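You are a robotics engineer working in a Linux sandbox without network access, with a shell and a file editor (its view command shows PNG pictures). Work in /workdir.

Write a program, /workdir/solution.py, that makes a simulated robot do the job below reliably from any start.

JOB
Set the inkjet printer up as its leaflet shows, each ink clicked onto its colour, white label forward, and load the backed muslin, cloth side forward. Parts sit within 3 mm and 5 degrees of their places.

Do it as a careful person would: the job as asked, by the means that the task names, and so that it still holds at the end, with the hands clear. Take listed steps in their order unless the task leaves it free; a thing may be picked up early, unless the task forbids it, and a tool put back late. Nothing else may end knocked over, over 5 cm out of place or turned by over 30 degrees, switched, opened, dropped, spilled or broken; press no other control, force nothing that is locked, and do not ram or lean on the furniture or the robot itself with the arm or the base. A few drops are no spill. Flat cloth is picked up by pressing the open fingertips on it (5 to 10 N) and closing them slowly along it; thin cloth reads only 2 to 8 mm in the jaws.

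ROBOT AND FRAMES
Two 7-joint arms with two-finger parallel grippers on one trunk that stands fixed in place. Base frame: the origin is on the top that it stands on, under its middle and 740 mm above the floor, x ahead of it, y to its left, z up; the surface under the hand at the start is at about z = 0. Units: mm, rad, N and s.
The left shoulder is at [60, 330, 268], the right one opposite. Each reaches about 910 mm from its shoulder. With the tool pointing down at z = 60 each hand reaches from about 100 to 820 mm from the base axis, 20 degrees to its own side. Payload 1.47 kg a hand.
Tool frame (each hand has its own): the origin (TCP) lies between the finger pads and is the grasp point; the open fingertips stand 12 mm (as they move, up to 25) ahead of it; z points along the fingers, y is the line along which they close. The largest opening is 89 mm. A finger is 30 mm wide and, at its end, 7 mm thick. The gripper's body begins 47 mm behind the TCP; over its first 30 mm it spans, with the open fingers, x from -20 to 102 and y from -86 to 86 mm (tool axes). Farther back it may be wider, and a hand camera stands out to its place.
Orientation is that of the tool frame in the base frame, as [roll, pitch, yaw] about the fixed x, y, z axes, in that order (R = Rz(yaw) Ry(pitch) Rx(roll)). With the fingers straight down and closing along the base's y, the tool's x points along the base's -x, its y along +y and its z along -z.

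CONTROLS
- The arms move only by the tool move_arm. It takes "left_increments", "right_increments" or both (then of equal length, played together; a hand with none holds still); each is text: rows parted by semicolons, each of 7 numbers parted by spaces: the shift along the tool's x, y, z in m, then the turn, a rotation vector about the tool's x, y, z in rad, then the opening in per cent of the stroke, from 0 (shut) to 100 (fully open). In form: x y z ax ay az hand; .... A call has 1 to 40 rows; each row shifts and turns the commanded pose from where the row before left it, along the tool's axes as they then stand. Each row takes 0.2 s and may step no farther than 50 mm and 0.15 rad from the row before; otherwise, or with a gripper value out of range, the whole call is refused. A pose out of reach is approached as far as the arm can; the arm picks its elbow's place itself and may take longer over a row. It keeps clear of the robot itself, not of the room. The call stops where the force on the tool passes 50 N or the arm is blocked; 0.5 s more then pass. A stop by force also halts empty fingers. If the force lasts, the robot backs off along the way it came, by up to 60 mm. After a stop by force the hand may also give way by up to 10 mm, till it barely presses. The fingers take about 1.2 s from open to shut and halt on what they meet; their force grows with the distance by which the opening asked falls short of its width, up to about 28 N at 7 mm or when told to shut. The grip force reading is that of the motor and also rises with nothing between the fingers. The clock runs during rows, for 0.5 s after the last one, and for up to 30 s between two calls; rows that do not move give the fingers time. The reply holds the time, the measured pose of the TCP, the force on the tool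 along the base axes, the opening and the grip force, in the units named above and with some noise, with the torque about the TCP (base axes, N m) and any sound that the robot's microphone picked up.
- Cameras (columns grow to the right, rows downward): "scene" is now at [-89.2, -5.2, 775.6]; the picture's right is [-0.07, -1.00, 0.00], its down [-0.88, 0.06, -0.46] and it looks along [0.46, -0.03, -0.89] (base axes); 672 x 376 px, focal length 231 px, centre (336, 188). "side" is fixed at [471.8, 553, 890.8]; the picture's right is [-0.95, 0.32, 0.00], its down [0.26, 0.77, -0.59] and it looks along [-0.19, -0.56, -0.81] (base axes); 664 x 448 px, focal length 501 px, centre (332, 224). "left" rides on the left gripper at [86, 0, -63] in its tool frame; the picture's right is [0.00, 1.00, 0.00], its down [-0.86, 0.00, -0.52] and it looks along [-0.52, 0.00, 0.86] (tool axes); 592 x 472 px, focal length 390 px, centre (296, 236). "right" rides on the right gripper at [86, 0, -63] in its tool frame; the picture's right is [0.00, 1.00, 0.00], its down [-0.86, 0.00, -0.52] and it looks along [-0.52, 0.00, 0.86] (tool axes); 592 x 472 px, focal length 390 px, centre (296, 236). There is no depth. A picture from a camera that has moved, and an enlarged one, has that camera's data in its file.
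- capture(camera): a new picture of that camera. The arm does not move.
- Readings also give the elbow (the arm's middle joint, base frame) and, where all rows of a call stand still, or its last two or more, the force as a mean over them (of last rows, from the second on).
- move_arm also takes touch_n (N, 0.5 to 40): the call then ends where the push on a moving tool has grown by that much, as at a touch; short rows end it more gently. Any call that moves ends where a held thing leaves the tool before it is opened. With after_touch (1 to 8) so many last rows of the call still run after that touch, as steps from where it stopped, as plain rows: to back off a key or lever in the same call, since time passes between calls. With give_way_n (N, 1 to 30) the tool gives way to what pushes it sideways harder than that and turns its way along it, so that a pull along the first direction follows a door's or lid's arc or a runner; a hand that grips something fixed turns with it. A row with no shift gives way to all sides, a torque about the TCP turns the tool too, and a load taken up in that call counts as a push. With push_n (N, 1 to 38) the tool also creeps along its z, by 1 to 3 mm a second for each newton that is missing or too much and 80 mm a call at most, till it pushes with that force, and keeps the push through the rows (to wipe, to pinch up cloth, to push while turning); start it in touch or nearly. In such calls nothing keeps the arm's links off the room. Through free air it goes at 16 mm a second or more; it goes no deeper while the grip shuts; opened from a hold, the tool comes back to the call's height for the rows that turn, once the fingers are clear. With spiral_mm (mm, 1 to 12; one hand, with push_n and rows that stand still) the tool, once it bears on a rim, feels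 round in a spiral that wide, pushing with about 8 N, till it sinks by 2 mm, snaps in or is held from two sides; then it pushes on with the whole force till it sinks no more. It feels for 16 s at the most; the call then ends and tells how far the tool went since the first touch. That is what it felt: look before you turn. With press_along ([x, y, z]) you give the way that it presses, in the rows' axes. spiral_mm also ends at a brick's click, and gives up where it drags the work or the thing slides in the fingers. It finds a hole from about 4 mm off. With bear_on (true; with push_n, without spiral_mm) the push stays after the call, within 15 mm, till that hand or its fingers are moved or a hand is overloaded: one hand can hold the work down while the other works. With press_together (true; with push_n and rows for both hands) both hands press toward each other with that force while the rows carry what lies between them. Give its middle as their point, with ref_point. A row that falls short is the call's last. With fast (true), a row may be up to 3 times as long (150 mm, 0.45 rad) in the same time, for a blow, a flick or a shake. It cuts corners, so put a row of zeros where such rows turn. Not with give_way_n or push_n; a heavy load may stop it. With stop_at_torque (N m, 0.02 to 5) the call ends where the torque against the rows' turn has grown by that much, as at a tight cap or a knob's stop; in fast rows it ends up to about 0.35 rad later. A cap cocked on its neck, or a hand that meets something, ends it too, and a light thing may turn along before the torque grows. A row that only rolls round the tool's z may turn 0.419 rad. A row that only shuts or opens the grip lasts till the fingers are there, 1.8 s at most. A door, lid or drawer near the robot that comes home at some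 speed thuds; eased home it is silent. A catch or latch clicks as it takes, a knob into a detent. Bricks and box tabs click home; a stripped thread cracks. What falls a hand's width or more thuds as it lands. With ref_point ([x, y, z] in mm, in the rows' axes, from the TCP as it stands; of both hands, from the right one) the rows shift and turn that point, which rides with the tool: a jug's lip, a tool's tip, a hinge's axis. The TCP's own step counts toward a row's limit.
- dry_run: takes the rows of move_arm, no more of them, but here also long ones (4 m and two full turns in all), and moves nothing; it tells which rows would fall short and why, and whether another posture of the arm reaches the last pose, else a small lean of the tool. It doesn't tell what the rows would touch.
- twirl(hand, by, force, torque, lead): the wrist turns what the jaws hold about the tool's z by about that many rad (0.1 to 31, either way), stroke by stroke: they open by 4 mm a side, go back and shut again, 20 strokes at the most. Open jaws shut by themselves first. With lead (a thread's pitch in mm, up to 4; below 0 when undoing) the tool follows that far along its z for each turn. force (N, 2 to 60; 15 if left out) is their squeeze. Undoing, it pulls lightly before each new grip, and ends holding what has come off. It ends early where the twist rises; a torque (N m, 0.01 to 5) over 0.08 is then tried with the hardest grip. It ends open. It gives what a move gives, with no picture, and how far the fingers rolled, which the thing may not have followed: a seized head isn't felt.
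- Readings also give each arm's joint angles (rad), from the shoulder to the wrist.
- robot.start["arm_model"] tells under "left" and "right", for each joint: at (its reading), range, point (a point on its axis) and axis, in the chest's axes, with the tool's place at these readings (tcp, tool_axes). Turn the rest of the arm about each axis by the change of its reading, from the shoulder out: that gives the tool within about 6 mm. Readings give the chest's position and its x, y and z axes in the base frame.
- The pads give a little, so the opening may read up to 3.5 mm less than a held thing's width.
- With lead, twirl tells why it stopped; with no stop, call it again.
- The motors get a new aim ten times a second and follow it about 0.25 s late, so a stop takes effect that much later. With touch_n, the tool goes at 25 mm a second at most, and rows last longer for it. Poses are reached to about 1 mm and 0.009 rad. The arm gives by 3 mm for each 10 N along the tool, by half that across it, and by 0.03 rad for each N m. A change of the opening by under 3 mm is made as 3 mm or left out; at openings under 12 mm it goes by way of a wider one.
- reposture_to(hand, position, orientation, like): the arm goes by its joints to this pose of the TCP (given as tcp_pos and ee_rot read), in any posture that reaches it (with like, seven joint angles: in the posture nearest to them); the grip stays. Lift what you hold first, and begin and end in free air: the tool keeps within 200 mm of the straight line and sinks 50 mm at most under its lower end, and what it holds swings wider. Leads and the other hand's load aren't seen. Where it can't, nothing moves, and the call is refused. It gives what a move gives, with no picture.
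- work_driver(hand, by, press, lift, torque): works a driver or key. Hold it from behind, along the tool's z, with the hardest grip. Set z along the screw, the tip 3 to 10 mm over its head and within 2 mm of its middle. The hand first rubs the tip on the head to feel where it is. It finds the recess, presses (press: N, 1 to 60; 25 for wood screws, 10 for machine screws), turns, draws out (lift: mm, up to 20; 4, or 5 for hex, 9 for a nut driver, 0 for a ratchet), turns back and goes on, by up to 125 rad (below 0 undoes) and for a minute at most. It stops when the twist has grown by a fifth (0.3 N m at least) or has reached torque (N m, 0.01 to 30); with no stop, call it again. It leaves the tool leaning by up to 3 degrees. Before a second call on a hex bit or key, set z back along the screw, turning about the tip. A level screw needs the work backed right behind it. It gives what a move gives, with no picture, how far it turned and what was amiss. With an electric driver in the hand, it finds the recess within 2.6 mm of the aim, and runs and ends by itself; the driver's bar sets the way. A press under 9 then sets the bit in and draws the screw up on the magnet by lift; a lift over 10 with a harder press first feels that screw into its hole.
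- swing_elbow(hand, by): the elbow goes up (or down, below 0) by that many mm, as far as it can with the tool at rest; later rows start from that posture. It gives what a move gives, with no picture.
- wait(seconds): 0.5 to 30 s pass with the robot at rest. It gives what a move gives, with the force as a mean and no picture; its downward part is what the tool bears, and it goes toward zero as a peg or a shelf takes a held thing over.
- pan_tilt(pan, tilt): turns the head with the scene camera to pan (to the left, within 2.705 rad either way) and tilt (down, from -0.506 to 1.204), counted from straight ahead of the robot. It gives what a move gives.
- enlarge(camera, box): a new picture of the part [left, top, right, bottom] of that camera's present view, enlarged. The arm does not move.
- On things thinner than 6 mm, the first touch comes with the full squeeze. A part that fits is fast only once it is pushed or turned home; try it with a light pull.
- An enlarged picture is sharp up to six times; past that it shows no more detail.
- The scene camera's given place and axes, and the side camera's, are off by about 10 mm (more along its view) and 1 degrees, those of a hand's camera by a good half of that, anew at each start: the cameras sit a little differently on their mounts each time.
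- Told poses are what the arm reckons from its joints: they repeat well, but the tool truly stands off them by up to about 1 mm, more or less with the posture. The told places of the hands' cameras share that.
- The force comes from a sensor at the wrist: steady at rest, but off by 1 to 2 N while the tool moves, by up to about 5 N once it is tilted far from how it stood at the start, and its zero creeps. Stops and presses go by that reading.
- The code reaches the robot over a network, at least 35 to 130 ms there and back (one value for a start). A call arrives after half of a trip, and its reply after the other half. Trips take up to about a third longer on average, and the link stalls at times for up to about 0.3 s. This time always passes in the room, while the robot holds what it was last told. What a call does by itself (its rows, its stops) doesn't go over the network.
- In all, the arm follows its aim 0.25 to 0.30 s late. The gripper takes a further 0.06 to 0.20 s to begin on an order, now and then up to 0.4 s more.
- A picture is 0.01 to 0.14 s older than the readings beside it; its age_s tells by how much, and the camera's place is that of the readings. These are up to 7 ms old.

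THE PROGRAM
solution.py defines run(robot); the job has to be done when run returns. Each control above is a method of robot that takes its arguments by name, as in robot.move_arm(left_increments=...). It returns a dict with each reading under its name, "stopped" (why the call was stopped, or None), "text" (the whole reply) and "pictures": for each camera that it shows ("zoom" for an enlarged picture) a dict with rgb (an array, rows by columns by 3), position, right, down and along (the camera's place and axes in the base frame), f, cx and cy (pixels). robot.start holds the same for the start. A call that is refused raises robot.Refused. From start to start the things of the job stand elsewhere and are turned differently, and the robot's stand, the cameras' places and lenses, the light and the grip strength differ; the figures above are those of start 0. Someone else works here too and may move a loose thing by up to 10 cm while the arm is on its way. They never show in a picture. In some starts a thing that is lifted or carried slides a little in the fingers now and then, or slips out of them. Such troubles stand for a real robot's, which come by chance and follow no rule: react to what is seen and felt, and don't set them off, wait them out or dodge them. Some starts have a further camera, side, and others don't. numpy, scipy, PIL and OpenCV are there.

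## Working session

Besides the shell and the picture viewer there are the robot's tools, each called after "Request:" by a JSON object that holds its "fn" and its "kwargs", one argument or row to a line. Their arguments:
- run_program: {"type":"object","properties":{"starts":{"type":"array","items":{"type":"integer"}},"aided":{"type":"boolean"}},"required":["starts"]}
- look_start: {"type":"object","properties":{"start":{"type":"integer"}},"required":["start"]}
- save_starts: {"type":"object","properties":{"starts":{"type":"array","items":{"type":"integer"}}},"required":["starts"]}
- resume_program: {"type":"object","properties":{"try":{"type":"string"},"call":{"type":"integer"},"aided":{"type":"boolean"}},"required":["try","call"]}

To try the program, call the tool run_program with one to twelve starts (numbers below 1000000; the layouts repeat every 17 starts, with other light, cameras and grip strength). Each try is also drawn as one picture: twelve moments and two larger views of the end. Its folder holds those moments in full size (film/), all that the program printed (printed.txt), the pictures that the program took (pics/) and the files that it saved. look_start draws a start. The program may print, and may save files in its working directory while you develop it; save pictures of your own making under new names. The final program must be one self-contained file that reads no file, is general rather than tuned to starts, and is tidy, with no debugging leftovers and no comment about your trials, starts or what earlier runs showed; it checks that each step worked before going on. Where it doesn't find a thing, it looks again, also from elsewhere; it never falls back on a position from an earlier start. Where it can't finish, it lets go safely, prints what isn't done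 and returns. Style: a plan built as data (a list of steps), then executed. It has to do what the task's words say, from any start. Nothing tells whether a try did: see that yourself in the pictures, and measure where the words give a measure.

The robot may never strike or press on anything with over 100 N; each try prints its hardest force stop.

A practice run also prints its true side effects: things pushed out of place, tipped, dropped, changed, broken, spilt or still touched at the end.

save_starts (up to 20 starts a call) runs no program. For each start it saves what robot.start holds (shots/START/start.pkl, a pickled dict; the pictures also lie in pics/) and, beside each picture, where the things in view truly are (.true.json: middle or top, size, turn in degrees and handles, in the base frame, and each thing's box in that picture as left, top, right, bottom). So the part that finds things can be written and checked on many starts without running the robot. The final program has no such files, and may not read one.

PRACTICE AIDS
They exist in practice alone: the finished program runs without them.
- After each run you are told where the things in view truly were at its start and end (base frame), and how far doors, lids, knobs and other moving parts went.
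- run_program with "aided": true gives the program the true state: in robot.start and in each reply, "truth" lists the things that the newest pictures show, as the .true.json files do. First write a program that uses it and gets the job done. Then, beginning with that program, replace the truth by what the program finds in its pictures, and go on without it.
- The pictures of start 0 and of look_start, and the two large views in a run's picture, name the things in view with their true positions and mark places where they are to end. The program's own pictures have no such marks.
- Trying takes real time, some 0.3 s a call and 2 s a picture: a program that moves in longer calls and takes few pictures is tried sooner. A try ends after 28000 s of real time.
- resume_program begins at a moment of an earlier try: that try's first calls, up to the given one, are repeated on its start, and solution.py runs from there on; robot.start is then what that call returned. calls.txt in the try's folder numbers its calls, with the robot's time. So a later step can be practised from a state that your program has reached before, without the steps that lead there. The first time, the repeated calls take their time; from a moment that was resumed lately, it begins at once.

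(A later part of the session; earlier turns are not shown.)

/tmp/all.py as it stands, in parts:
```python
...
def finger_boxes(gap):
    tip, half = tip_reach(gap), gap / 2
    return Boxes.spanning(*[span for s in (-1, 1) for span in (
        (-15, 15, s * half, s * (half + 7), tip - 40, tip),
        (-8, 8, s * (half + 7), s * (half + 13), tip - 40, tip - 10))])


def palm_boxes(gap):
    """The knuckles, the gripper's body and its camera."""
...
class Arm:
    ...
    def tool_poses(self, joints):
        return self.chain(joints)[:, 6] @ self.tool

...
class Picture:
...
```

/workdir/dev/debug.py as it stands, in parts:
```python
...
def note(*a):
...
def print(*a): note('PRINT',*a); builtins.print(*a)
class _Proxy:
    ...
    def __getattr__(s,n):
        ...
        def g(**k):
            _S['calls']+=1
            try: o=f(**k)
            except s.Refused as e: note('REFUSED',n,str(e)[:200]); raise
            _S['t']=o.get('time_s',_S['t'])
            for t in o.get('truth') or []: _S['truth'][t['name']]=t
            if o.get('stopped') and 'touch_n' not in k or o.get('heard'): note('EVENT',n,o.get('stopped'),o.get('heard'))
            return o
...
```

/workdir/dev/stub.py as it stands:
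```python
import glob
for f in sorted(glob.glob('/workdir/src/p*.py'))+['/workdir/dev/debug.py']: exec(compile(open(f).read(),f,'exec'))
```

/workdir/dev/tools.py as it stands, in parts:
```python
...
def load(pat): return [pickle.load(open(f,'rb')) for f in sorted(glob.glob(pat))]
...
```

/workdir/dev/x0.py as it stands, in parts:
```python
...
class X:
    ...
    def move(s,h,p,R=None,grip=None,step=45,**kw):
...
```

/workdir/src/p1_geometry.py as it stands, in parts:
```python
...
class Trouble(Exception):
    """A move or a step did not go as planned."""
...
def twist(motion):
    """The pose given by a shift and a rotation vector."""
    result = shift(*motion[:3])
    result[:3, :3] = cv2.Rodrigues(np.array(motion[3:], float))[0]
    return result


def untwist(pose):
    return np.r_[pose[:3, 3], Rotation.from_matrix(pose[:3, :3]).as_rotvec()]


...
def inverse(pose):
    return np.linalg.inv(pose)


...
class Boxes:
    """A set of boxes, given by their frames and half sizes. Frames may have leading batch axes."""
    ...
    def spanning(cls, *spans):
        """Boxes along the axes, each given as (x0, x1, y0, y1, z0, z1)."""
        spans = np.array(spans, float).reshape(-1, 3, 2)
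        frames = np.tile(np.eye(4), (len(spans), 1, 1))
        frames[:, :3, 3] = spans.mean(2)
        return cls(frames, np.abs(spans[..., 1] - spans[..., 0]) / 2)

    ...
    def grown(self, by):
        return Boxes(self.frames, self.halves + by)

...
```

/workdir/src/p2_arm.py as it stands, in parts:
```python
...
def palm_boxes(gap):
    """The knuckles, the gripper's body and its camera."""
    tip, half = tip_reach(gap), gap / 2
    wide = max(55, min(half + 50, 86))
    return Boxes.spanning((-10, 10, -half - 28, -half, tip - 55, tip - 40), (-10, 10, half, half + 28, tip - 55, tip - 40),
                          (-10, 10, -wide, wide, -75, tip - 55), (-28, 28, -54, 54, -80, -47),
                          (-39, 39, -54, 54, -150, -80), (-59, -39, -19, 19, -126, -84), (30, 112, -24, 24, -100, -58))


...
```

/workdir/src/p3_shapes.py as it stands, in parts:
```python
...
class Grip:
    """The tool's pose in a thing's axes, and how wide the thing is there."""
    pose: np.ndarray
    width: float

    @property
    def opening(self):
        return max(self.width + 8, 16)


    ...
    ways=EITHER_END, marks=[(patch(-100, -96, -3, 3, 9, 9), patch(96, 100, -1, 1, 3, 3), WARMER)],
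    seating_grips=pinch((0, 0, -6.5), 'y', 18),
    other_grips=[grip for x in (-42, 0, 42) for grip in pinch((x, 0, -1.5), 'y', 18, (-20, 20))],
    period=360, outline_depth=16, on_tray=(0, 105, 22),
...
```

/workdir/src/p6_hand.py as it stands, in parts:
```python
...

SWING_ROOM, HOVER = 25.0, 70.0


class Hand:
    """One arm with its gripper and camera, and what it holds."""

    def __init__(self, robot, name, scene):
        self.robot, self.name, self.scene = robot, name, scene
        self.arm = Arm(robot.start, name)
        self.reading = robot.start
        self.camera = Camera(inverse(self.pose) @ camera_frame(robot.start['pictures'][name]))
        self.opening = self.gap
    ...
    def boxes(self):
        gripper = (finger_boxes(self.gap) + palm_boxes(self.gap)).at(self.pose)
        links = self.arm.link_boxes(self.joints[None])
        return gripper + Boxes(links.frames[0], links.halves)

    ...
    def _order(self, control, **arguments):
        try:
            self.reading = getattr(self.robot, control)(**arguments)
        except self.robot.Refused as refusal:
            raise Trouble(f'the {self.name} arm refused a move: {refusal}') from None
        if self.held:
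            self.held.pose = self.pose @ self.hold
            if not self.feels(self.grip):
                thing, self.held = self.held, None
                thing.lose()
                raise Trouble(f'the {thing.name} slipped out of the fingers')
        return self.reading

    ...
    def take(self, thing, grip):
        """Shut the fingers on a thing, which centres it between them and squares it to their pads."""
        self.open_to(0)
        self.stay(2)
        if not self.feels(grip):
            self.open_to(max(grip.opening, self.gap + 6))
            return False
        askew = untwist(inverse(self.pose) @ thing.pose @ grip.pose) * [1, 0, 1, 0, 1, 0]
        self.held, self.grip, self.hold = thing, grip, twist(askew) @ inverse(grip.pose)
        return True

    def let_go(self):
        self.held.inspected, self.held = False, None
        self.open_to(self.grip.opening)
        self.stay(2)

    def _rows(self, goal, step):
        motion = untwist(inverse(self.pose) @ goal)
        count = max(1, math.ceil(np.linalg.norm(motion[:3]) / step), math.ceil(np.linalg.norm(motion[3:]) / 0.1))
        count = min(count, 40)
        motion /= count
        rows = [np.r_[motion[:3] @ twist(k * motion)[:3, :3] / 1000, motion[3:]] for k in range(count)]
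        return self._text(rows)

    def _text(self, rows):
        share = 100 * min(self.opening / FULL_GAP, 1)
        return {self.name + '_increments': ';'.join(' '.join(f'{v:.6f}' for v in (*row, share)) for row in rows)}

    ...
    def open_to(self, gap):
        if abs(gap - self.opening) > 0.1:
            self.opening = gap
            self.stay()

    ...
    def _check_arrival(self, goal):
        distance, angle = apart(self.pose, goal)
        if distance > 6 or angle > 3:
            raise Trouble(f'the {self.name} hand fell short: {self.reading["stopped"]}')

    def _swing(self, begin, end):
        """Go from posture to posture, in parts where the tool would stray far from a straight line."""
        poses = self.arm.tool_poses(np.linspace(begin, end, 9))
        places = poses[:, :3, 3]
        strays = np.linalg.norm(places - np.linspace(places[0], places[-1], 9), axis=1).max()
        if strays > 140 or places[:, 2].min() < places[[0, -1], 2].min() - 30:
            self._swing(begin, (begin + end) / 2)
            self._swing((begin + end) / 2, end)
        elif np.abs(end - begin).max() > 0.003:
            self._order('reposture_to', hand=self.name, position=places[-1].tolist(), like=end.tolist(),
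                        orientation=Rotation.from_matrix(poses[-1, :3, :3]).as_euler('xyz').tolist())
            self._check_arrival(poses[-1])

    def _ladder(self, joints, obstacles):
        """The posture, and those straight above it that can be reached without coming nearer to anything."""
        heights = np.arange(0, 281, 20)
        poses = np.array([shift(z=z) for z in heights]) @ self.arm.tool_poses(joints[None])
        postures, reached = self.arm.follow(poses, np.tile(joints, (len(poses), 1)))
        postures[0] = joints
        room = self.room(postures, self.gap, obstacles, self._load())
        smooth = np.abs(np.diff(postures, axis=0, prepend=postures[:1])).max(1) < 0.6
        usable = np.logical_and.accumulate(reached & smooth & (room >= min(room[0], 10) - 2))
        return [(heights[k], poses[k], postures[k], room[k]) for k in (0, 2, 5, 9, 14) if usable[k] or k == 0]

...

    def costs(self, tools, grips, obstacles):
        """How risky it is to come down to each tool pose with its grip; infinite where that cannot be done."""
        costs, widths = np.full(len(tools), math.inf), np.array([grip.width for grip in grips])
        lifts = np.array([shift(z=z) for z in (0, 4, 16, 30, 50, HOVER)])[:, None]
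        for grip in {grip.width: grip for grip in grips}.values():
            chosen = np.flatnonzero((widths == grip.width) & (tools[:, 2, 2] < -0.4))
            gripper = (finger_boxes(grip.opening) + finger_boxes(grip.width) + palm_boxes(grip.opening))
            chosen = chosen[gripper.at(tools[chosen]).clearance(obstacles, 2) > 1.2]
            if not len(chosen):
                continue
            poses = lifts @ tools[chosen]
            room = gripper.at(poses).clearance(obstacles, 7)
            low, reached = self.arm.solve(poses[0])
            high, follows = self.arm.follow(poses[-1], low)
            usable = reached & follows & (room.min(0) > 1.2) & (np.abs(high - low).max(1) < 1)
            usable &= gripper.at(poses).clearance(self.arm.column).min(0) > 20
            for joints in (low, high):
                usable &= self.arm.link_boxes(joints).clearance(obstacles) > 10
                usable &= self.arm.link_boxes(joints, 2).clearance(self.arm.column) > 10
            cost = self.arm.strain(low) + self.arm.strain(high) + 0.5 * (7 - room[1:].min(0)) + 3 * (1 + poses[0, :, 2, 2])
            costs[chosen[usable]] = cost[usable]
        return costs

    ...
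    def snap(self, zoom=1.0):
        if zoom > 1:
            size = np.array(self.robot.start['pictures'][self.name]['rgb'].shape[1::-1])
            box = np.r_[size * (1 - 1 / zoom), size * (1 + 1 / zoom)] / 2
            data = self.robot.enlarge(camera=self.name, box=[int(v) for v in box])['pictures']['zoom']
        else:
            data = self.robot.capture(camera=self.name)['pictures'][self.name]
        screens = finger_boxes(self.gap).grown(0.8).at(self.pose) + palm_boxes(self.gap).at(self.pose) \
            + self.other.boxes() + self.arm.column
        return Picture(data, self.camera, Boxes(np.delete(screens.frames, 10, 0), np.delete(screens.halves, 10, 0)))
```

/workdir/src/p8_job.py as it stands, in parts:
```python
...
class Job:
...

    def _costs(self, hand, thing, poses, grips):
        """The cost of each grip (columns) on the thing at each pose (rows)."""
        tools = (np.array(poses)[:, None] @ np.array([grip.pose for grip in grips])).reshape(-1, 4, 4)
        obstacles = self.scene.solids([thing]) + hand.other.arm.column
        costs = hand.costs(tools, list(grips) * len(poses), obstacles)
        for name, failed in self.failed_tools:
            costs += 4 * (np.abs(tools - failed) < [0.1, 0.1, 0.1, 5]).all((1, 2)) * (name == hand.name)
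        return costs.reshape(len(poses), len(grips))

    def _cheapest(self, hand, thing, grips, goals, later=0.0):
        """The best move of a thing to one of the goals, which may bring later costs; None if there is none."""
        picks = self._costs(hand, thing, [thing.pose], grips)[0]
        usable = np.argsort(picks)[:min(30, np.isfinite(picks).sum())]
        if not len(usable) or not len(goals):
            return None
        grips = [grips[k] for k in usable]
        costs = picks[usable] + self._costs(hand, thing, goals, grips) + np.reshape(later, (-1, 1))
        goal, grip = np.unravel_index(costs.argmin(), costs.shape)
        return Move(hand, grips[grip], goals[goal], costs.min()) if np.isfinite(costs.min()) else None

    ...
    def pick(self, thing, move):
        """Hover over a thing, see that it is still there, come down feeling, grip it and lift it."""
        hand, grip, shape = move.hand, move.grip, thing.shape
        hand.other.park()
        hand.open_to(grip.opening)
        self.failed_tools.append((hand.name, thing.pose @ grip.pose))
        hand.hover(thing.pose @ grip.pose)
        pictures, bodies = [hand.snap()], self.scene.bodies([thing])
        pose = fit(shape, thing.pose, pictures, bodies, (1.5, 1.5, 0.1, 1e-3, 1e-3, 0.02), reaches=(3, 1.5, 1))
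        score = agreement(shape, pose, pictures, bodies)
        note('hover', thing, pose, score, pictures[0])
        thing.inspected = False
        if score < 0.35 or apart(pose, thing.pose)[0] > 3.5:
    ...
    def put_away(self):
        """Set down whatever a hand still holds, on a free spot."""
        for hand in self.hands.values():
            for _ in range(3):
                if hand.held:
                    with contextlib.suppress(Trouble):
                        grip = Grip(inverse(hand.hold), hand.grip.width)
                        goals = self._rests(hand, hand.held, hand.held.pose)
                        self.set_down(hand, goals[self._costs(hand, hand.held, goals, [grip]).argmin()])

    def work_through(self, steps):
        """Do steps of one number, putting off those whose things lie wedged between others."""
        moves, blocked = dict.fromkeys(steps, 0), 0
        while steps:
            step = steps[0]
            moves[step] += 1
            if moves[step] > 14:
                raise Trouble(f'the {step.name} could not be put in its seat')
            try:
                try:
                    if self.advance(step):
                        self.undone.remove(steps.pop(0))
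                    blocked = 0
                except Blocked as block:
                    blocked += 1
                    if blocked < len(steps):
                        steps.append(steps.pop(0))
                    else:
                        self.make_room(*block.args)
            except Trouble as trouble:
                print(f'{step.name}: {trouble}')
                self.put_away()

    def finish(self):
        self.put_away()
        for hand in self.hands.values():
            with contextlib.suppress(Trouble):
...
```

Request:
{"fn": "run_program", "kwargs": {
  "starts": [17,19],
  "aided": true
}}

```text
start 17: the program ran to its end; ended at 841 s after 559 calls; force stops 0; side effects: none; picture: runs/012_start17/film.png
truly, at the start (base frame, mm): inkjet printer middle [305.0, -24.0, 48.0], turned 2.0 degrees; feed roller middle [436.0, -333.0, 22.0], turned -95.0 degrees; waste ink pad middle [154.0, -418.0, 22.0], turned -153.0 degrees; print head middle [371.0, -287.0, 17.0], turned -95.0 degrees; printer cover middle [282.0, 264.0, 16.0], turned -91.0 degrees; sheet support middle [445.0, 261.0, 59.0], turned -91.0 degrees; backed muslin sheet middle [397.0, 262.0, 80.0], turned -91.0 degrees; black ink cartridge middle [306.0, -252.0, 26.0], turned -95.0 degrees; grey ink cartridge middle [239.0, -246.0, 26.0], turned -95.0 degrees; blue ink cartridge middle [291.0, -282.0, 13.0], turned 62.0 degrees; pink ink cartridge middle [254.0, -473.0, 7.0], turned -66.0 degrees; yellow ink cartridge middle [294.0, -391.0, 26.0], turned -95.0 degrees; red ink cartridge middle [222.0, -373.0, 13.0], turned 95.0 degrees; green t-shirt middle [326.0, -612.0, 32.0], its own corners (two of the hem, then the upper outer ends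) [[331.0, -691.0, 1.0], [322.0, -619.0, 1.0], [424.0, -562.0, 1.0], [249.0, -667.0, 1.0]], the middle of its top edge [348.0, -528.0, 5.0], 20% lying open; printer cover board middle [340.0, 263.0, 17.0], turned -91.0 degrees; printer leaflet middle [605.0, -342.0, 133.0], turned -90.0 degrees
truly, at the end (base frame, mm): inkjet printer middle [305.0, -24.0, 48.0], turned 2.0 degrees; feed roller middle [447.0, -406.0, 17.0], turned 80.0 degrees; waste ink pad middle [153.0, -417.0, 22.0], turned -153.0 degrees; print head middle [369.0, -288.0, 17.0], turned -95.0 degrees; printer cover middle [282.0, 264.0, 16.0], turned -91.0 degrees; sheet support middle [445.0, 261.0, 59.0], turned -91.0 degrees; backed muslin sheet middle [397.0, 262.0, 80.0], turned -91.0 degrees; black ink cartridge middle [305.0, -252.0, 26.0], turned -95.0 degrees; grey ink cartridge middle [237.0, -246.0, 26.0], turned -95.0 degrees; blue ink cartridge middle [289.0, -282.0, 13.0], turned 25.0 degrees; pink ink cartridge middle [254.0, -473.0, 7.0], turned -66.0 degrees; yellow ink cartridge middle [293.0, -391.0, 26.0], turned -95.0 degrees; red ink cartridge middle [221.0, -372.0, 13.0], turned 95.0 degrees; printer leaflet middle [606.0, -341.0, 133.0], turned -90.0 degrees; green t-shirt middle [326.0, -612.0, 32.0], its own corners (two of the hem, then the upper outer ends) [[331.0, -691.0, 1.0], [322.0, -619.0, 1.0], [424.0, -562.0, 1.0], [249.0, -667.0, 1.0]], the middle of its top edge [348.0, -528.0, 5.0], 20% lying open; ink tank board middle [330.0, -324.0, 15.0], turned -95.0 degrees
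feed roller: the feed roller slipped out of the fingers
feed roller: the right arm refused a move: it found no way there; nothing moved
CRASH  in best_fit
    fits = [self.refine(thing, guess @ mistake, pictures, slack) for mistake in thing.shape.mistakes]
                               ~~~~~~^~~~~~~~~
ValueError: matmul: Input operand 0 does not have enough dimensions (has 0, gufunc core with signature (n?,k),(k,m?)->(n?,m?) requires 1)

start 19: the program ran to its end; ended at 991 s after 763 calls; force stops 0; side effects: none; picture: runs/012_start19/film.png
truly, at the start (base frame, mm): inkjet printer middle [321.0, -27.0, 48.0], turned -85.0 degrees; feed roller middle [440.0, -330.0, 22.0], turned -90.0 degrees; waste ink pad middle [370.0, -400.0, 28.0], turned -90.0 degrees; print head middle [370.0, -290.0, 17.0], turned -90.0 degrees; printer cover middle [282.0, 272.0, 16.0], turned -91.0 degrees; sheet support middle [445.0, 269.0, 59.0], turned -91.0 degrees; backed muslin sheet middle [397.0, 270.0, 80.0], turned -91.0 degrees; black ink cartridge middle [303.0, -260.0, 26.0], turned -90.0 degrees; grey ink cartridge middle [151.0, -414.0, 7.0], turned 4.0 degrees; blue ink cartridge middle [303.0, -330.0, 26.0], turned -90.0 degrees; pink ink cartridge middle [293.0, -474.0, 20.0], turned 95.0 degrees; yellow ink cartridge middle [257.0, -371.0, 13.0], turned -21.0 degrees; red ink cartridge middle [232.0, -258.0, 13.0], turned 82.0 degrees; printer leaflet middle [607.0, -331.0, 133.0], turned -92.0 degrees; ink tank board middle [335.0, -330.0, 15.0], turned -90.0 degrees; green t-shirt middle [326.0, -612.0, 32.0], its own corners (two of the hem, then the upper outer ends) [[331.0, -691.0, 1.0], [322.0, -619.0, 1.0], [424.0, -562.0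, 1.0], [249.0, -667.0, 1.0]], the middle of its top edge [348.0, -528.0, 5.0], 20% lying open
truly, at the end (base frame, mm): inkjet printer middle [321.0, -27.0, 48.0], turned -85.0 degrees; feed roller middle [440.0, -330.0, 22.0], turned -90.0 degrees; waste ink pad middle [365.0, -401.0, 28.0], turned 150.0 degrees; print head middle [141.0, -41.0, 11.0], turned 30.0 degrees; printer cover middle [282.0, 272.0, 16.0], turned -91.0 degrees; sheet support middle [445.0, 269.0, 59.0], turned -91.0 degrees; backed muslin sheet middle [397.0, 270.0, 80.0], turned -91.0 degrees; black ink cartridge middle [303.0, -260.0, 26.0], turned -90.0 degrees; grey ink cartridge middle [151.0, -414.0, 7.0], turned 4.0 degrees; blue ink cartridge middle [303.0, -330.0, 26.0], turned -90.0 degrees; pink ink cartridge middle [293.0, -474.0, 20.0], turned 95.0 degrees; yellow ink cartridge middle [257.0, -371.0, 13.0], turned -59.0 degrees; red ink cartridge middle [232.0, -258.0, 13.0], turned 108.0 degrees; green t-shirt middle [326.0, -612.0, 32.0], its own corners (two of the hem, then the upper outer ends) [[331.0, -691.0, 1.0], [322.0, -619.0, 1.0], [424.0, -562.0, 1.0], [249.0, -667.0, 1.0]], the middle of its top edge [348.0, -528.0, 5.0], 20% lying open; ink tank board middle [335.0, -330.0, 15.0], turned -90.0 degrees
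Stopped: the feed roller could not be put in its seat
Not done: feed roller, waste pad, print head, black ink, grey ink, blue ink, pink ink, yellow ink, red ink, cover, sheet support, muslin sheet
```

```bash
cd /workdir && grep -v " view \|marks" runs/012_start17/log.txt | head -50 | cut -c1-170; echo; grep -v " view \|marks\|inspected" runs/012_start19/log.txt | head -12| cut -c1-170; head -c 600 runs/012_start17/calls.txt; grep -c . runs/012_start17/calls.txt
```

```text
73 111s STATE feed roller
79 148s inspected feed roller (436.7,-332.2,21.4|-95/0) 0.70 ~feed r[ 0.66 0.76 -0.57]
92 162s inspected waste pad (154.1,-416.5,22.0|27/0) 0.94 ~waste [0.11 1.51 0. ]
98 169s inspected print head (370.7,-286.2,17.0|-95/0) 0.85 ~print [-0.31 0.83 0. ]
107 180s inspected ink cartridge (294.6,-390.3,26.0|-95/0) 0.91 ~yellow[0.59 0.74 0. ]
114 189s inspected ink cartridge (254.7,-472.1,7.0|-31/90) 0.89 ~pink i[0.66 0.92 0. ]
120 195s inspected ink cartridge (238.6,-244.4,26.0|-95/0) 0.88 ~grey i[-0.36 1.6 -0. ]
126 201s inspected ink cartridge (306.2,-250.6,26.0|-95/0) 0.81 ~black [0.24 1.37 0. ]
135 210s inspected ink cartridge (222.3,-371.7,13.0|-100/90) 0.86 ~red in[0.27 1.33 0. ]
144 225s inspected ink cartridge (291.4,-281.1,13.0|-151/90) 0.87 ~blue i[0.36 0.87 0. ]
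152 234s inspected cover (283.4,265.6,15.5|-91/0) 0.89 ~printe[ 1.44 1.6 -0.5 ]
158 241s inspected sheet support (446.0,262.3,58.5|-91/0) 0.91 ~sheet [ 1.03 1.26 -0.5 ]
164 248s inspected muslin sheet (396.8,259.9,80.7|-91/3) 0.88 ~backed[-0.19 -2.12 0.7 ]
164 248s advance feed roller None 357.03 -44.57 97.11
174 261s hover feed roller (436.5,-332.4,21.4|-95/0) 0.75 o30 ~feed r[ 0.53 0.61 -0.56]
183 273s EVENT move_arm stopped in row 5 (right hand): the held thing left the tool; the commanded pose is now the measured one None
183 273s PRINT feed roller: the feed roller slipped out of the fingers
183 273s STATE feed roller
200 295s inspected feed roller (436.8,-332.7,21.7|-95/0) 0.67 ~feed r[ 0.81 1.25 -0.32]
200 295s advance feed roller None 357.56 -44.32 97.15
208 305s hover feed roller (436.6,-332.8,21.7|-95/0) 0.78 o33 ~feed r[ 0.62 1.2 -0.32]
219 319s REFUSED reposture_to it found no way there; nothing moved
219 319s PRINT feed roller: the right arm refused a move: it found no way there; nothing moved
220 319s REFUSED reposture_to it found no way there; nothing moved
221 319s REFUSED reposture_to it found no way there; nothing moved
222 319s REFUSED reposture_to it found no way there; nothing moved
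222 319s STATE feed roller
318 455s REFUSED reposture_to it found no way there; nothing moved
332 487s REFUSED reposture_to it found no way there; nothing moved
556 838s EVENT reposture_to stopped (right hand): the held thing left the tool; the commanded pose is now the measured one None
559 841s CRASH
Traceback (most recent call last):
  File "/workdir/dev/debug.py", line 56, in run
    _run(r)
    ~~~~^^^
  File "/workdir/src/p8_job.py", line 363, in run
    job.work_through(list(steps))
    ~~~~~~~~~~~~~~~~^^^^^^^^^^^^^
  File "/workdir/src/p8_job.py", line 338, in work_through
    if self.advance(step):
       ~~~~~~~~~~~~^^^^^^
  File "/workdir/dev/debug.py", line 45, in advance
    return _Job.advance(s,step)
           ~~~~~~~~~~~~^^^^^^^^
  File "/workdir/src/p8_job.py", line 293, in advance
    thing = self.choose(step)
  File "/workdir/src/p8_job.py", line 93, in choose
    self.observer.locate(self._match(step))
    ~~~~~~~~~~~~~~~~~~~~^^^^^^^^^^^^^^^^^^^
  File "/workdir/src/p7_looking.py", line 163, in locate

72 109s STATE feed roller
217 327s advance feed roller None 320.13 -44.26 5.64
223 338s hover print head (371.7,-290.0,17.0|-90/0) 0.83 o31 ~print [ 1.74 -0.03 0.03]
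241 360s hold print head (139.0,-40.8,80.5|30/1) 0.98 o32 [1.5 -0.4 0.3|-0.1 -0.4 -0.0] ~print [ 0.04 0.16 -0.51]
250 374s STATE feed roller
257 381s advance feed roller None 320.13 -44.26 5.64
265 391s hover waste pad (371.8,-401.2,28.0|90/0) 0.90 o35 ~waste [ 1.76 -1.19 -0.02]
281 410s hold waste pad (365.7,-400.1,97.4|-30/0) 0.99 o36 [-0.3 0.0 0.3|0.0 0.1 0.1] ~waste [-0.29 -0.13 -0.59]
290 424s STATE feed roller
297 431s advance feed roller None 320.13 -44.26 5.64
305 440s hover waste pad (366.0,-400.6,28.0|-30/0) 0.92 o39 ~waste [ 0.96 -0.63 -0. ]
321 458s hold waste pad (365.6,-400.0,89.5|-30/1) 0.90 o40 [-0.8 0.1 8.5|0.3 1.2 -0.1] ~waste [-0.41 0.04 -0.48]
1 1.1 s move_arm
2 4.6 s reposture_to
3 5.7 s wait
4 8.5 s reposture_to
5 9.5 s wait
6 10.9 s reposture_to
7 12.1 s wait
8 12.2 s capture
9 13.8 s reposture_to
10 14.9 s wait
11 15.0 s capture
12 17.1 s reposture_to
13 18.2 s wait
14 18.2 s capture
15 20.6 s reposture_to
16 21.6 s wait
17 21.7 s capture
18 23.6 s reposture_to
19 25.3 s reposture_to
20 26.4 s wait
21 27.7 s reposture_to
22 28.7 s wait
23 28.8 s capture
24 31.1 s reposture_to
25 32.2 s wait
26 32.2 s capture
27 33.5 s reposture_to
28 34.6 s wait
29 34.7 s capture
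30 36.8 s reposture_to
31 37.9 s wait
32 37.9 s capture
33 45.0 s 553
```

```bash
cd /workdir && cat > solution.py <<'E'
import glob,pickle
for f in sorted(glob.glob('/workdir/src/p*.py')): exec(compile(open(f).read(),f,'exec'))
np.set_printoptions(suppress=True,precision=2,linewidth=200)
def run(robot):
    st=pickle.load(open('/workdir/runs/012_start17/state183.pkl','rb')); arm=Arm(st['start'],'right'); r=robot.start
    q=np.array(r['right_joint angles']); print(q,r['right_tcp_pos'],r['right_finger_gap'])
    for dq in ([0,0,0,0,0,0,3],[0,0,0,0,0,0,-3],[0,0,0,0,0,0,2],[0,0,0,0,0,0,-2],[.3,0,0,0,0,0,0],[-.6,0,0,0,0,0,0],[0,-.3,0,0,0,-.3,0]):
        e=q+dq
        if abs(e[6])>3: continue
        P=arm.tool_poses(e[None])[0]
        try:
            robot.reposture_to(hand='right',position=P[:3,3].tolist(),like=e.tolist(),orientation=Rotation.from_matrix(P[:3,:3]).as_euler('xyz').tolist()); print(dq,'ok',P[:3,3])
            P=arm.tool_poses(q[None])[0]; robot.reposture_to(hand='right',position=P[:3,3].tolist(),like=q.tolist(),orientation=Rotation.from_matrix(P[:3,:3]).as_euler('xyz').tolist())
        except robot.Refused as x: print(dq,P[:3,3],x)
E
sed -n 210,222p runs/012_start17/calls.txt
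```

```text
210 306.8 s move_arm
211 307.6 s move_arm
212 308.5 s move_arm
213 308.5 s dry_run
214 313.9 s move_arm
215 315.4 s move_arm
216 316.4 s move_arm
217 318.0 s move_arm
218 319.1 s move_arm
219 321.1 s reposture_to
220 322.1 s wait
221 322.2 s enlarge
222 325.2 s reposture_to
```

Request:
{"fn": "resume_program", "kwargs": {
  "try": "012_start17",
  "call": 217
}}

```text
start 17: the program ran to its end; ended at 343 s after 10 calls; force stops 0; side effects: feed roller is still touched; picture: runs/013_start17/film.png
truly, at the start (base frame, mm): inkjet printer middle [305.0, -24.0, 48.0], turned 2.0 degrees; feed roller middle [436.0, -333.0, 22.0], turned -95.0 degrees; waste ink pad middle [154.0, -418.0, 22.0], turned -153.0 degrees; print head middle [371.0, -287.0, 17.0], turned -95.0 degrees; printer cover middle [282.0, 264.0, 16.0], turned -91.0 degrees; sheet support middle [445.0, 261.0, 59.0], turned -91.0 degrees; backed muslin sheet middle [397.0, 262.0, 80.0], turned -91.0 degrees; black ink cartridge middle [306.0, -252.0, 26.0], turned -95.0 degrees; grey ink cartridge middle [239.0, -246.0, 26.0], turned -95.0 degrees; blue ink cartridge middle [291.0, -282.0, 13.0], turned 62.0 degrees; pink ink cartridge middle [254.0, -473.0, 7.0], turned -66.0 degrees; yellow ink cartridge middle [294.0, -391.0, 26.0], turned -95.0 degrees; red ink cartridge middle [222.0, -373.0, 13.0], turned 95.0 degrees; green t-shirt middle [326.0, -612.0, 32.0], its own corners (two of the hem, then the upper outer ends) [[331.0, -691.0, 1.0], [322.0, -619.0, 1.0], [424.0, -562.0, 1.0], [249.0, -667.0, 1.0]], the middle of its top edge [348.0, -528.0, 5.0], 20% lying open; printer cover board middle [340.0, 263.0, 17.0], turned -91.0 degrees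; printer leaflet middle [605.0, -342.0, 133.0], turned -90.0 degrees
truly, at the end (base frame, mm): inkjet printer middle [305.0, -24.0, 48.0], turned 2.0 degrees; feed roller middle [436.0, -333.0, 93.0], turned -95.0 degrees; waste ink pad middle [154.0, -418.0, 22.0], turned -153.0 degrees; print head middle [369.0, -288.0, 17.0], turned -95.0 degrees; printer cover middle [282.0, 264.0, 16.0], turned -91.0 degrees; sheet support middle [445.0, 261.0, 59.0], turned -91.0 degrees; backed muslin sheet middle [397.0, 262.0, 80.0], turned -91.0 degrees; black ink cartridge middle [305.0, -252.0, 26.0], turned -95.0 degrees; grey ink cartridge middle [238.0, -246.0, 26.0], turned -95.0 degrees; blue ink cartridge middle [290.0, -282.0, 13.0], turned 128.0 degrees; pink ink cartridge middle [254.0, -473.0, 7.0], turned -66.0 degrees; yellow ink cartridge middle [293.0, -391.0, 26.0], turned -95.0 degrees; red ink cartridge middle [221.0, -372.0, 13.0], turned 156.0 degrees; ink tank board middle [331.0, -324.0, 15.0], turned -95.0 degrees; printer leaflet middle [605.0, -342.0, 133.0], turned -90.0 degrees; green t-shirt middle [320.0, -615.0, 30.0], its own corners (two of the hem, then the upper outer ends) [[331.0, -691.0, 1.0], [322.0, -619.0, 1.0], [424.0, -562.0, 1.0], [249.0, -667.0, 1.0]], the middle of its top edge [348.0, -528.0, 5.0], 20% lying open
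[ 0.07 -0.09 -0.01  2.5  -0.47  0.84 -1.07] [433.1, -366.2, 115.3] 17.8
[0, 0, 0, 0, 0, 0, 3] ok [ 433.32 -366.25  115.26]
[0, 0, 0, 0, 0, 0, 2] ok [ 433.25 -366.31  115.28]
[0.3, 0, 0, 0, 0, 0, 0] ok [ 427.41 -254.54  115.32]
[-0.6, 0, 0, 0, 0, 0, 0] ok [ 347.65 -570.77  115.32]
[0, -0.3, 0, 0, 0, -0.3, 0] ok [ 517.78 -328.34  270.42]
```

```bash
cd /workdir && cp dev/stub.py solution.py && python3 - <<'E'
s=open('/workdir/src/p6_hand.py').read()
a=s.index("    def _rows("); b=s.index("    def _text(")
s=s[:a]+'''    def _through(self, poses):
        """The rows that lead through the poses."""
        moves = [untwist(inverse(before) @ pose) for before, pose in zip([self.pose, *poses], poses)]
        return self._text(np.array(moves) / [1000, 1000, 1000, 1, 1, 1])

    def _rows(self, goal, step):
        """The rows of a straight line, about a step long each."""
        motion = untwist(inverse(self.pose) @ goal)
        count = max(1, math.ceil(np.linalg.norm(motion[:3]) / step), math.ceil(np.linalg.norm(motion[3:]) / 0.1))
        return self._through([self.pose @ twist(share * motion) for share in np.linspace(0, 1, min(count, 40) + 1)[1:]])

'''+s[b:]
a=s.index("        elif np.abs(end - begin).max() > 0.003:"); b=s.index("    def _ladder")
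s=s[:a]+'''        elif np.abs(end - begin).max() > 0.003:
            try:
                self._order('reposture_to', hand=self.name, position=places[-1].tolist(), like=end.tolist(),
                            orientation=Rotation.from_matrix(poses[-1, :3, :3]).as_euler('xyz').tolist())
            except Refusal:
                note('refused swing', begin.round(2).tolist(), end.round(2).tolist(), places[0], places[-1])
                poses = self.arm.tool_poses(np.linspace(begin, end, int(np.abs(end - begin).sum() / 0.08) + 2))
                for first in range(1, len(poses), 40):
                    self._order('move_arm', **self._through(poses[first:first + 40]))
                    self._check_arrival(poses[first:first + 40][-1])
            self._check_arrival(poses[-1])

'''+s[b:]
s=s.replace("raise Trouble(f'the {self.name} arm refused a move","raise Refusal(f'the {self.name} arm refused a move")
s=s.replace("class Hand:",'''class Refusal(Trouble):
    """The robot would not make a move."""


class Hand:''')
s=s.replace("""    def let_go(self):
        self.held.inspected, self.held = False, None
        self.open_to(self.grip.opening)""","""    def let_go(self):
        self.held.inspected, self.held = False, None
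        self.open_to(self.grip.opening(RELEASE))""")
s=s.replace("max(grip.opening, self.gap + 6)","max(grip.opening(APPROACH), self.gap + 6)")
s=s.replace("def costs(self, tools, grips, obstacles):","def costs(self, tools, grips, margin, obstacles):")
s=s.replace("(finger_boxes(grip.opening) + finger_boxes(grip.width) + palm_boxes(grip.opening))","finger_boxes(grip.opening(margin)) + finger_boxes(grip.width) + palm_boxes(grip.opening(margin))")
s=s.replace("SWING_ROOM, HOVER = 25.0, 70.0\n","SWING_ROOM, HOVER = 25.0, 70.0\nAPPROACH, RELEASE = 8.0, 4.5\n")
open('/workdir/src/p6_hand.py','w').write(s)
s=open('/workdir/src/p3_shapes.py').read()
s=s.replace("""    @property
    def opening(self):
        return max(self.width + 8, 16)""","""    def opening(self, margin):
        return max(self.width + margin, 14)""").replace("'y', 18)","'y', 17.6)").replace("'y', 18, (","'y', 17.6, (")
open('/workdir/src/p3_shapes.py','w').write(s)
s=open('/workdir/src/p8_job.py').read()
s=s.replace("def _costs(self, hand, thing, poses, grips):","def _costs(self, hand, thing, poses, grips, margin=APPROACH):").replace("len(poses), obstacles)","len(poses), margin, obstacles)")
s=s.replace("self._costs(hand, thing, goals, grips) + np","self._costs(hand, thing, goals, grips, RELEASE) + np").replace("hand.open_to(grip.opening)","hand.open_to(grip.opening(APPROACH))")
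s=s.replace("goals, [grip]).argmin()])","goals, [grip], RELEASE).argmin()])")
s=s.replace("""                self.put_away()

""","""                self.put_away()
                if any(hand.held for hand in self.hands.values()):
                    raise

""")
open('/workdir/src/p8_job.py','w').write(s)
s=open('/workdir/dev/debug.py').read()
s=s.replace("except s.Refused as e: note(","except s.Refused as e: _S['calls']-=1; note(")
open('/workdir/dev/debug.py','w').write(s)
E
cat > dev/lg.sh <<'E'
# usage: lg.sh dir [n]  - compact log
grep -v " view \|marks\|inspected\|STATE" $1/log.txt | sed 's/ink cartridge/ink/; s/  */ /g; s/EVENT move_arm//; s/the commanded pose is now the measured one//' | cut -c1-${3:-150} | sed -n "${2:-1,60}p"
E
```

```text
(no output)
```

Request:
{"fn": "run_program", "kwargs": {
  "starts": [19,20],
  "aided": true
}}

```text
start 19: the program ran to its end; ended at 1249 s after 920 calls; force stops 0; side effects: none; picture: runs/014_start19/film.png
truly, at the start (base frame, mm): inkjet printer middle [321.0, -27.0, 48.0], turned -85.0 degrees; feed roller middle [440.0, -330.0, 22.0], turned -90.0 degrees; waste ink pad middle [370.0, -400.0, 28.0], turned -90.0 degrees; print head middle [370.0, -290.0, 17.0], turned -90.0 degrees; printer cover middle [282.0, 272.0, 16.0], turned -91.0 degrees; sheet support middle [445.0, 269.0, 59.0], turned -91.0 degrees; backed muslin sheet middle [397.0, 270.0, 80.0], turned -91.0 degrees; black ink cartridge middle [303.0, -260.0, 26.0], turned -90.0 degrees; grey ink cartridge middle [151.0, -414.0, 7.0], turned 4.0 degrees; blue ink cartridge middle [303.0, -330.0, 26.0], turned -90.0 degrees; pink ink cartridge middle [293.0, -474.0, 20.0], turned 95.0 degrees; yellow ink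 cartridge middle [257.0, -371.0, 13.0], turned -21.0 degrees; red ink cartridge middle [232.0, -258.0, 13.0], turned 82.0 degrees; printer leaflet middle [607.0, -331.0, 133.0], turned -92.0 degrees; ink tank board middle [335.0, -330.0, 15.0], turned -90.0 degrees; green t-shirt middle [326.0, -612.0, 32.0], its own corners (two of the hem, then the upper outer ends) [[331.0, -691.0, 1.0], [322.0, -619.0, 1.0], [424.0, -562.0, 1.0], [249.0, -667.0, 1.0]], the middle of its top edge [348.0, -528.0, 5.0], 20% lying open
truly, at the end (base frame, mm): inkjet printer middle [321.0, -27.0, 48.0], turned -85.0 degrees; feed roller middle [343.0, -25.0, 66.0], turned -84.0 degrees; waste ink pad middle [293.0, -102.0, 56.0], turned 95.0 degrees; print head middle [169.0, -640.0, 11.0], turned 30.0 degrees; printer cover middle [282.0, 272.0, 16.0], turned -91.0 degrees; sheet support middle [445.0, 269.0, 59.0], turned -91.0 degrees; backed muslin sheet middle [397.0, 270.0, 80.0], turned -91.0 degrees; black ink cartridge middle [304.0, -260.0, 26.0], turned -90.0 degrees; grey ink cartridge middle [151.0, -414.0, 7.0], turned 4.0 degrees; blue ink cartridge middle [304.0, -330.0, 26.0], turned -90.0 degrees; pink ink cartridge middle [293.0, -474.0, 20.0], turned 95.0 degrees; yellow ink cartridge middle [258.0, -371.0, 13.0], turned -101.0 degrees; red ink cartridge middle [232.0, -258.0, 13.0], turned 137.0 degrees; green t-shirt middle [326.0, -612.0, 32.0], its own corners (two of the hem, then the upper outer ends) [[331.0, -691.0, 1.0], [322.0, -619.0, 1.0], [424.0, -562.0, 1.0], [249.0, -667.0, 1.0]], the middle of its top edge [348.0, -528.0, 5.0], 20% lying open; ink tank board middle [336.0, -330.0, 15.0], turned -90.0 degrees
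Stopped: the print head could not be put in its seat
Not done: print head, black ink, grey ink, blue ink, pink ink, yellow ink, red ink, cover, sheet support, muslin sheet

start 20: the program ran to its end; ended at 1108 s after 836 calls; force stops 0; side effects: none; picture: runs/014_start20/film.png
truly, at the start (base frame, mm): inkjet printer middle [298.0, 161.0, 48.0], turned -91.0 degrees; feed roller middle [440.0, -130.0, 22.0], turned -90.0 degrees; waste ink pad middle [370.0, -200.0, 28.0], turned -90.0 degrees; print head middle [370.0, -90.0, 17.0], turned -90.0 degrees; printer cover middle [277.0, 470.0, 16.0], turned -90.0 degrees; sheet support middle [440.0, 470.0, 59.0], turned -90.0 degrees; backed muslin sheet middle [392.0, 470.0, 80.0], turned -90.0 degrees; black ink cartridge middle [303.0, -60.0, 26.0], turned -90.0 degrees; grey ink cartridge middle [102.0, -52.0, 7.0], turned 92.0 degrees; blue ink cartridge middle [307.0, -177.0, 13.0], turned -9.0 degrees; pink ink cartridge middle [254.0, -140.0, 13.0], turned 9.0 degrees; yellow ink cartridge middle [171.0, -232.0, 7.0], turned -129.0 degrees; red ink cartridge middle [234.0, -70.0, 13.0], turned 96.0 degrees; printer leaflet middle [599.0, -85.0, 133.0], turned -87.0 degrees; ink tank board middle [335.0, -130.0, 15.0], turned -90.0 degrees; printer cover board middle [335.0, 470.0, 17.0], turned -90.0 degrees
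truly, at the end (base frame, mm): inkjet printer middle [298.0, 161.0, 48.0], turned -91.0 degrees; feed roller middle [320.0, 160.0, 66.0], turned -91.0 degrees; waste ink pad middle [262.0, 89.0, 56.0], turned -91.0 degrees; print head middle [125.0, 63.0, 11.0], turned -119.0 degrees; printer cover middle [277.0, 470.0, 16.0], turned -90.0 degrees; sheet support middle [440.0, 470.0, 59.0], turned -90.0 degrees; backed muslin sheet middle [392.0, 470.0, 80.0], turned -90.0 degrees; black ink cartridge middle [303.0, -60.0, 26.0], turned -90.0 degrees; grey ink cartridge middle [102.0, -52.0, 7.0], turned 92.0 degrees; blue ink cartridge middle [307.0, -177.0, 13.0], turned 171.0 degrees; pink ink cartridge middle [254.0, -140.0, 13.0], turned 170.0 degrees; yellow ink cartridge middle [171.0, -232.0, 7.0], turned -129.0 degrees; red ink cartridge middle [234.0, -70.0, 13.0], turned 158.0 degrees; green t-shirt middle [326.0, -412.0, 32.0], its own corners (two of the hem, then the upper outer ends) [[331.0, -491.0, 1.0], [322.0, -419.0, 1.0], [424.0, -362.0, 1.0], [249.0, -467.0, 1.0]], the middle of its top edge [348.0, -328.0, 5.0], 20% lying open; printer cover board middle [335.0, 470.0, 17.0], turned -90.0 degrees
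print head: the print head slipped out of the fingers
print head: the print head slipped out of the fingers
Stopped: the print head could not be put in its seat
Not done: print head, black ink, grey ink, blue ink, pink ink, yellow ink, red ink, cover, sheet support, muslin sheet
```

```bash
cd /workdir && sh dev/lg.sh runs/014_start19 1,22; echo; grep -B3 -A2 "EVENT\|refused" runs/014_start20/log.txt | grep -v "view\|marks" | cut -c1-160 | head -20;  grep "refused" runs/014_*/log.txt | head -4
```

```text
162 241s advance feed roller None 320.00 -44.66 5.68
172 255s hover feed roller (441.6,-330.0,21.4|-90/0) 0.76 o29 ~feed r[ 1.64 -0.02 -0.65]
189 275s hold feed roller (344.6,-24.3,137.0|-85/0) 0.88 o30 [0.8 1.3 -0.5|-0.0 0.3 0.2] ~feed r[ 0.57 0.75 -0.02]
189 275s host printer (322.3,-26.8,-0.2|-84/0) 0.82 o31 [-0.5 0.3 -0.2|0.0 -0.0 0.0] ~inkjet[ 1.28 0.16 -48.17]
195 282s hold feed roller (343.9,-25.7,86.1|-84/0) 0.88 o32 [-0.0 -0.0 0.4|-0.0 -0.4 0.0] ~feed r[0.87 0.33 0.06]
195 282s host printer (321.9,-26.9,-0.3|-84/0) 0.85 o33 [0.0 -0.4 -0.2|0.0 -0.0 0.0] ~inkjet[ 0.89 0.08 -48.33]
200 289s insert (0.0, 0.0) [0.2 0.1 0.6|0.1 0.2 0.1] [0.3, 0.3, -1.5]
210 302s advance feed roller None 0.66 0.41 0.09
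210 302s advance waste pad None 308.89 -27.67 5.74
218 310s hover waste pad (372.7,-400.2,28.0|90/0) 0.93 o36 ~waste [ 1.67 -0.22 -0.02]
236 335s hold waste pad (293.0,-104.0,126.3|-84/0) 1.00 o37 [1.9 0.6 0.3|0.0 0.1 0.0] ~waste [-1. -1.04 -0.67]
236 335s host printer (321.2,-27.6,-0.3|-84/0) 0.77 o38 [0.7 -0.8 0.0|0.0 0.0 -0.1] ~inkjet[ 0.17 -0.65 -48.28]
242 341s hold waste pad (293.0,-104.4,82.1|-84/1) 0.95 o39 [0.3 0.0 -0.0|0.1 0.6 -0.0] ~waste [ 0.02 -1.39 0.08]
242 341s host printer (320.9,-27.6,-0.3|-84/0) 0.66 o40 [-0.0 -0.3 0.0|0.0 -0.0 0.1] ~inkjet[ -0.12 -0.63 -48.25]
247 349s insert (0.0, 0.0) [0.2 -0.2 0.3|-0.1 -0.0 -0.0] [0.4, 0.3, -0.8]
257 361s advance waste pad None 0.94 -1.79 0.02
257 361s advance print head None 307.67 -30.74 5.93
265 371s hover print head (372.2,-290.0,17.0|-90/0) 0.83 o43 ~print [ 1.2 -0.02 0.03]
283 393s hold print head (141.8,-624.7,80.9|-120/0) 0.98 o44 [1.1 1.6 0.3|0.0 -0.2 -0.1] ~print [ 1.8 -1.73 -0.08]
302 420s advance print head None 645.17 -36.74 36.19
312 435s hover print head (139.9,-625.9,11.0|-120/0) 0.79 o47 ~print [ 1.87 -0.85 -0.03]
332 462s hold print head (169.8,-640.5,78.1|30/4) 0.88 o48 [2.1 -0.1 1.4|0.1 -3.5 0.1] ~print [ 0.84 -0.46 0.13]

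383 540s inspected print head (125.9,64.8,11.0|-120/0) 0.87 ~print [-0.06 1.8 0. ]
383 540s advance print head None 192.02 -36.45 28.29
392 550s hover print head (125.9,64.4,11.0|-120/0) 0.72 o52 ~print [-0.09 1.37 0. ]
401 563s EVENT move_arm stopped in row 5 (left hand): the held thing left the tool; the commanded pose is now the measured one None
401 563s PRINT print head: the print head slipped out of the fingers
401 563s STATE print head
--
418 589s inspected print head (120.2,66.5,11.0|-118/0) 0.88 ~print [-0.81 1.47 -0. ]
418 589s advance print head None 195.10 -36.45 26.91
427 601s hover print head (120.2,66.1,11.1|-118/0) 0.82 o55 ~print [-0.82 1.12 0.05]
437 615s EVENT move_arm None thud
437 615s PRINT print head: the print head slipped out of the fingers
437 615s STATE print head
```

```bash
cd /workdir && python3 - <<'E'
s=open('/workdir/src/p2_arm.py').read()
old=s[s.index("    return Boxes.spanning((-10, 10, -half - 28"):s.index("                          (-10, 10, -wide")]
s=s.replace(old,"""    knuckles = [(-10, 10, s * half, s * (half + out), tip - 55, tip - back) for s in (-1, 1) for out, back in ((17, 40), (28, 46))]
    return Boxes.spanning(*knuckles,
""")
open('/workdir/src/p2_arm.py','w').write(s)
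s=open('/workdir/src/p6_hand.py').read()
old=s[s.index("        screens = finger_boxes(self.gap)"):]
s=s.replace(old,"""        palm = palm_boxes(self.gap)
        gripper = finger_boxes(self.gap).grown(0.8) + Boxes(palm.frames[:-1], palm.halves[:-1])
        return Picture(data, self.camera, gripper.at(self.pose) + self.other.boxes() + self.arm.column)
""")
open('/workdir/src/p6_hand.py','w').write(s)
E
echo /workdir/runs/014_start19/state257.pkl > dev/resume.txt; ls runs/014_start19/state257.pkl
```

```text
runs/014_start19/state257.pkl
```

Request:
{"fn": "resume_program", "kwargs": {
  "try": "014_start19",
  "call": 257,
  "aided": true
}}

```text
start 19: the program ran to its end; ended at 1988 s after 1318 calls; force stops 0; side effects: none; picture: runs/015_start19/film.png
truly, at the start (base frame, mm): inkjet printer middle [321.0, -27.0, 48.0], turned -85.0 degrees; feed roller middle [440.0, -330.0, 22.0], turned -90.0 degrees; waste ink pad middle [370.0, -400.0, 28.0], turned -90.0 degrees; print head middle [370.0, -290.0, 17.0], turned -90.0 degrees; printer cover middle [282.0, 272.0, 16.0], turned -91.0 degrees; sheet support middle [445.0, 269.0, 59.0], turned -91.0 degrees; backed muslin sheet middle [397.0, 270.0, 80.0], turned -91.0 degrees; black ink cartridge middle [303.0, -260.0, 26.0], turned -90.0 degrees; grey ink cartridge middle [151.0, -414.0, 7.0], turned 4.0 degrees; blue ink cartridge middle [303.0, -330.0, 26.0], turned -90.0 degrees; pink ink cartridge middle [293.0, -474.0, 20.0], turned 95.0 degrees; yellow ink cartridge middle [257.0, -371.0, 13.0], turned -21.0 degrees; red ink cartridge middle [232.0, -258.0, 13.0], turned 82.0 degrees; printer leaflet middle [607.0, -331.0, 133.0], turned -92.0 degrees; ink tank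 board middle [335.0, -330.0, 15.0], turned -90.0 degrees; green t-shirt middle [326.0, -612.0, 32.0], its own corners (two of the hem, then the upper outer ends) [[331.0, -691.0, 1.0], [322.0, -619.0, 1.0], [424.0, -562.0, 1.0], [249.0, -667.0, 1.0]], the middle of its top edge [348.0, -528.0, 5.0], 20% lying open
truly, at the end (base frame, mm): inkjet printer middle [321.0, -27.0, 48.0], turned -85.0 degrees; feed roller middle [343.0, -25.0, 66.0], turned -84.0 degrees; waste ink pad middle [293.0, -102.0, 56.0], turned 95.0 degrees; print head middle [282.0, 4.0, 48.0], turned -84.0 degrees; printer cover middle [282.0, 272.0, 16.0], turned -91.0 degrees; sheet support middle [445.0, 269.0, 59.0], turned -91.0 degrees; backed muslin sheet middle [397.0, 270.0, 80.0], turned -91.0 degrees; black ink cartridge middle [277.0, 49.0, 62.0], turned -84.0 degrees; grey ink cartridge middle [151.0, -414.0, 7.0], turned 4.0 degrees; blue ink cartridge middle [281.0, 13.0, 62.0], turned -84.0 degrees; pink ink cartridge middle [282.0, -5.0, 62.0], turned -85.0 degrees; yellow ink cartridge middle [334.0, -353.0, 13.0], turned 146.0 degrees; red ink cartridge middle [232.0, -258.0, 13.0], turned 143.0 degrees; green t-shirt middle [326.0, -612.0, 32.0], its own corners (two of the hem, then the upper outer ends) [[331.0, -691.0, 1.0], [322.0, -619.0, 1.0], [424.0, -562.0, 1.0], [249.0, -667.0, 1.0]], the middle of its top edge [348.0, -528.0, 5.0], 20% lying open; ink tank board middle [336.0, -330.0, 15.0], turned -90.0 degrees
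black ink: the left hand fell short: None
black ink: the left hand fell short: None
blue ink: the left hand fell short: None
pink ink: the pink ink does not go into its seat
pink ink: the pink ink does not go into its seat
pink ink: the pink ink does not go into its seat
pink ink: the pink ink does not go into its seat
pink ink: the right hand fell short: None
pink ink: the right hand fell short: None
yellow ink: the ink cartridge slipped out of the fingers
Stopped: the yellow ink could not be put in its seat
undone ['grey ink', 'yellow ink', 'red ink', 'cover', 'sheet support', 'muslin sheet']
```

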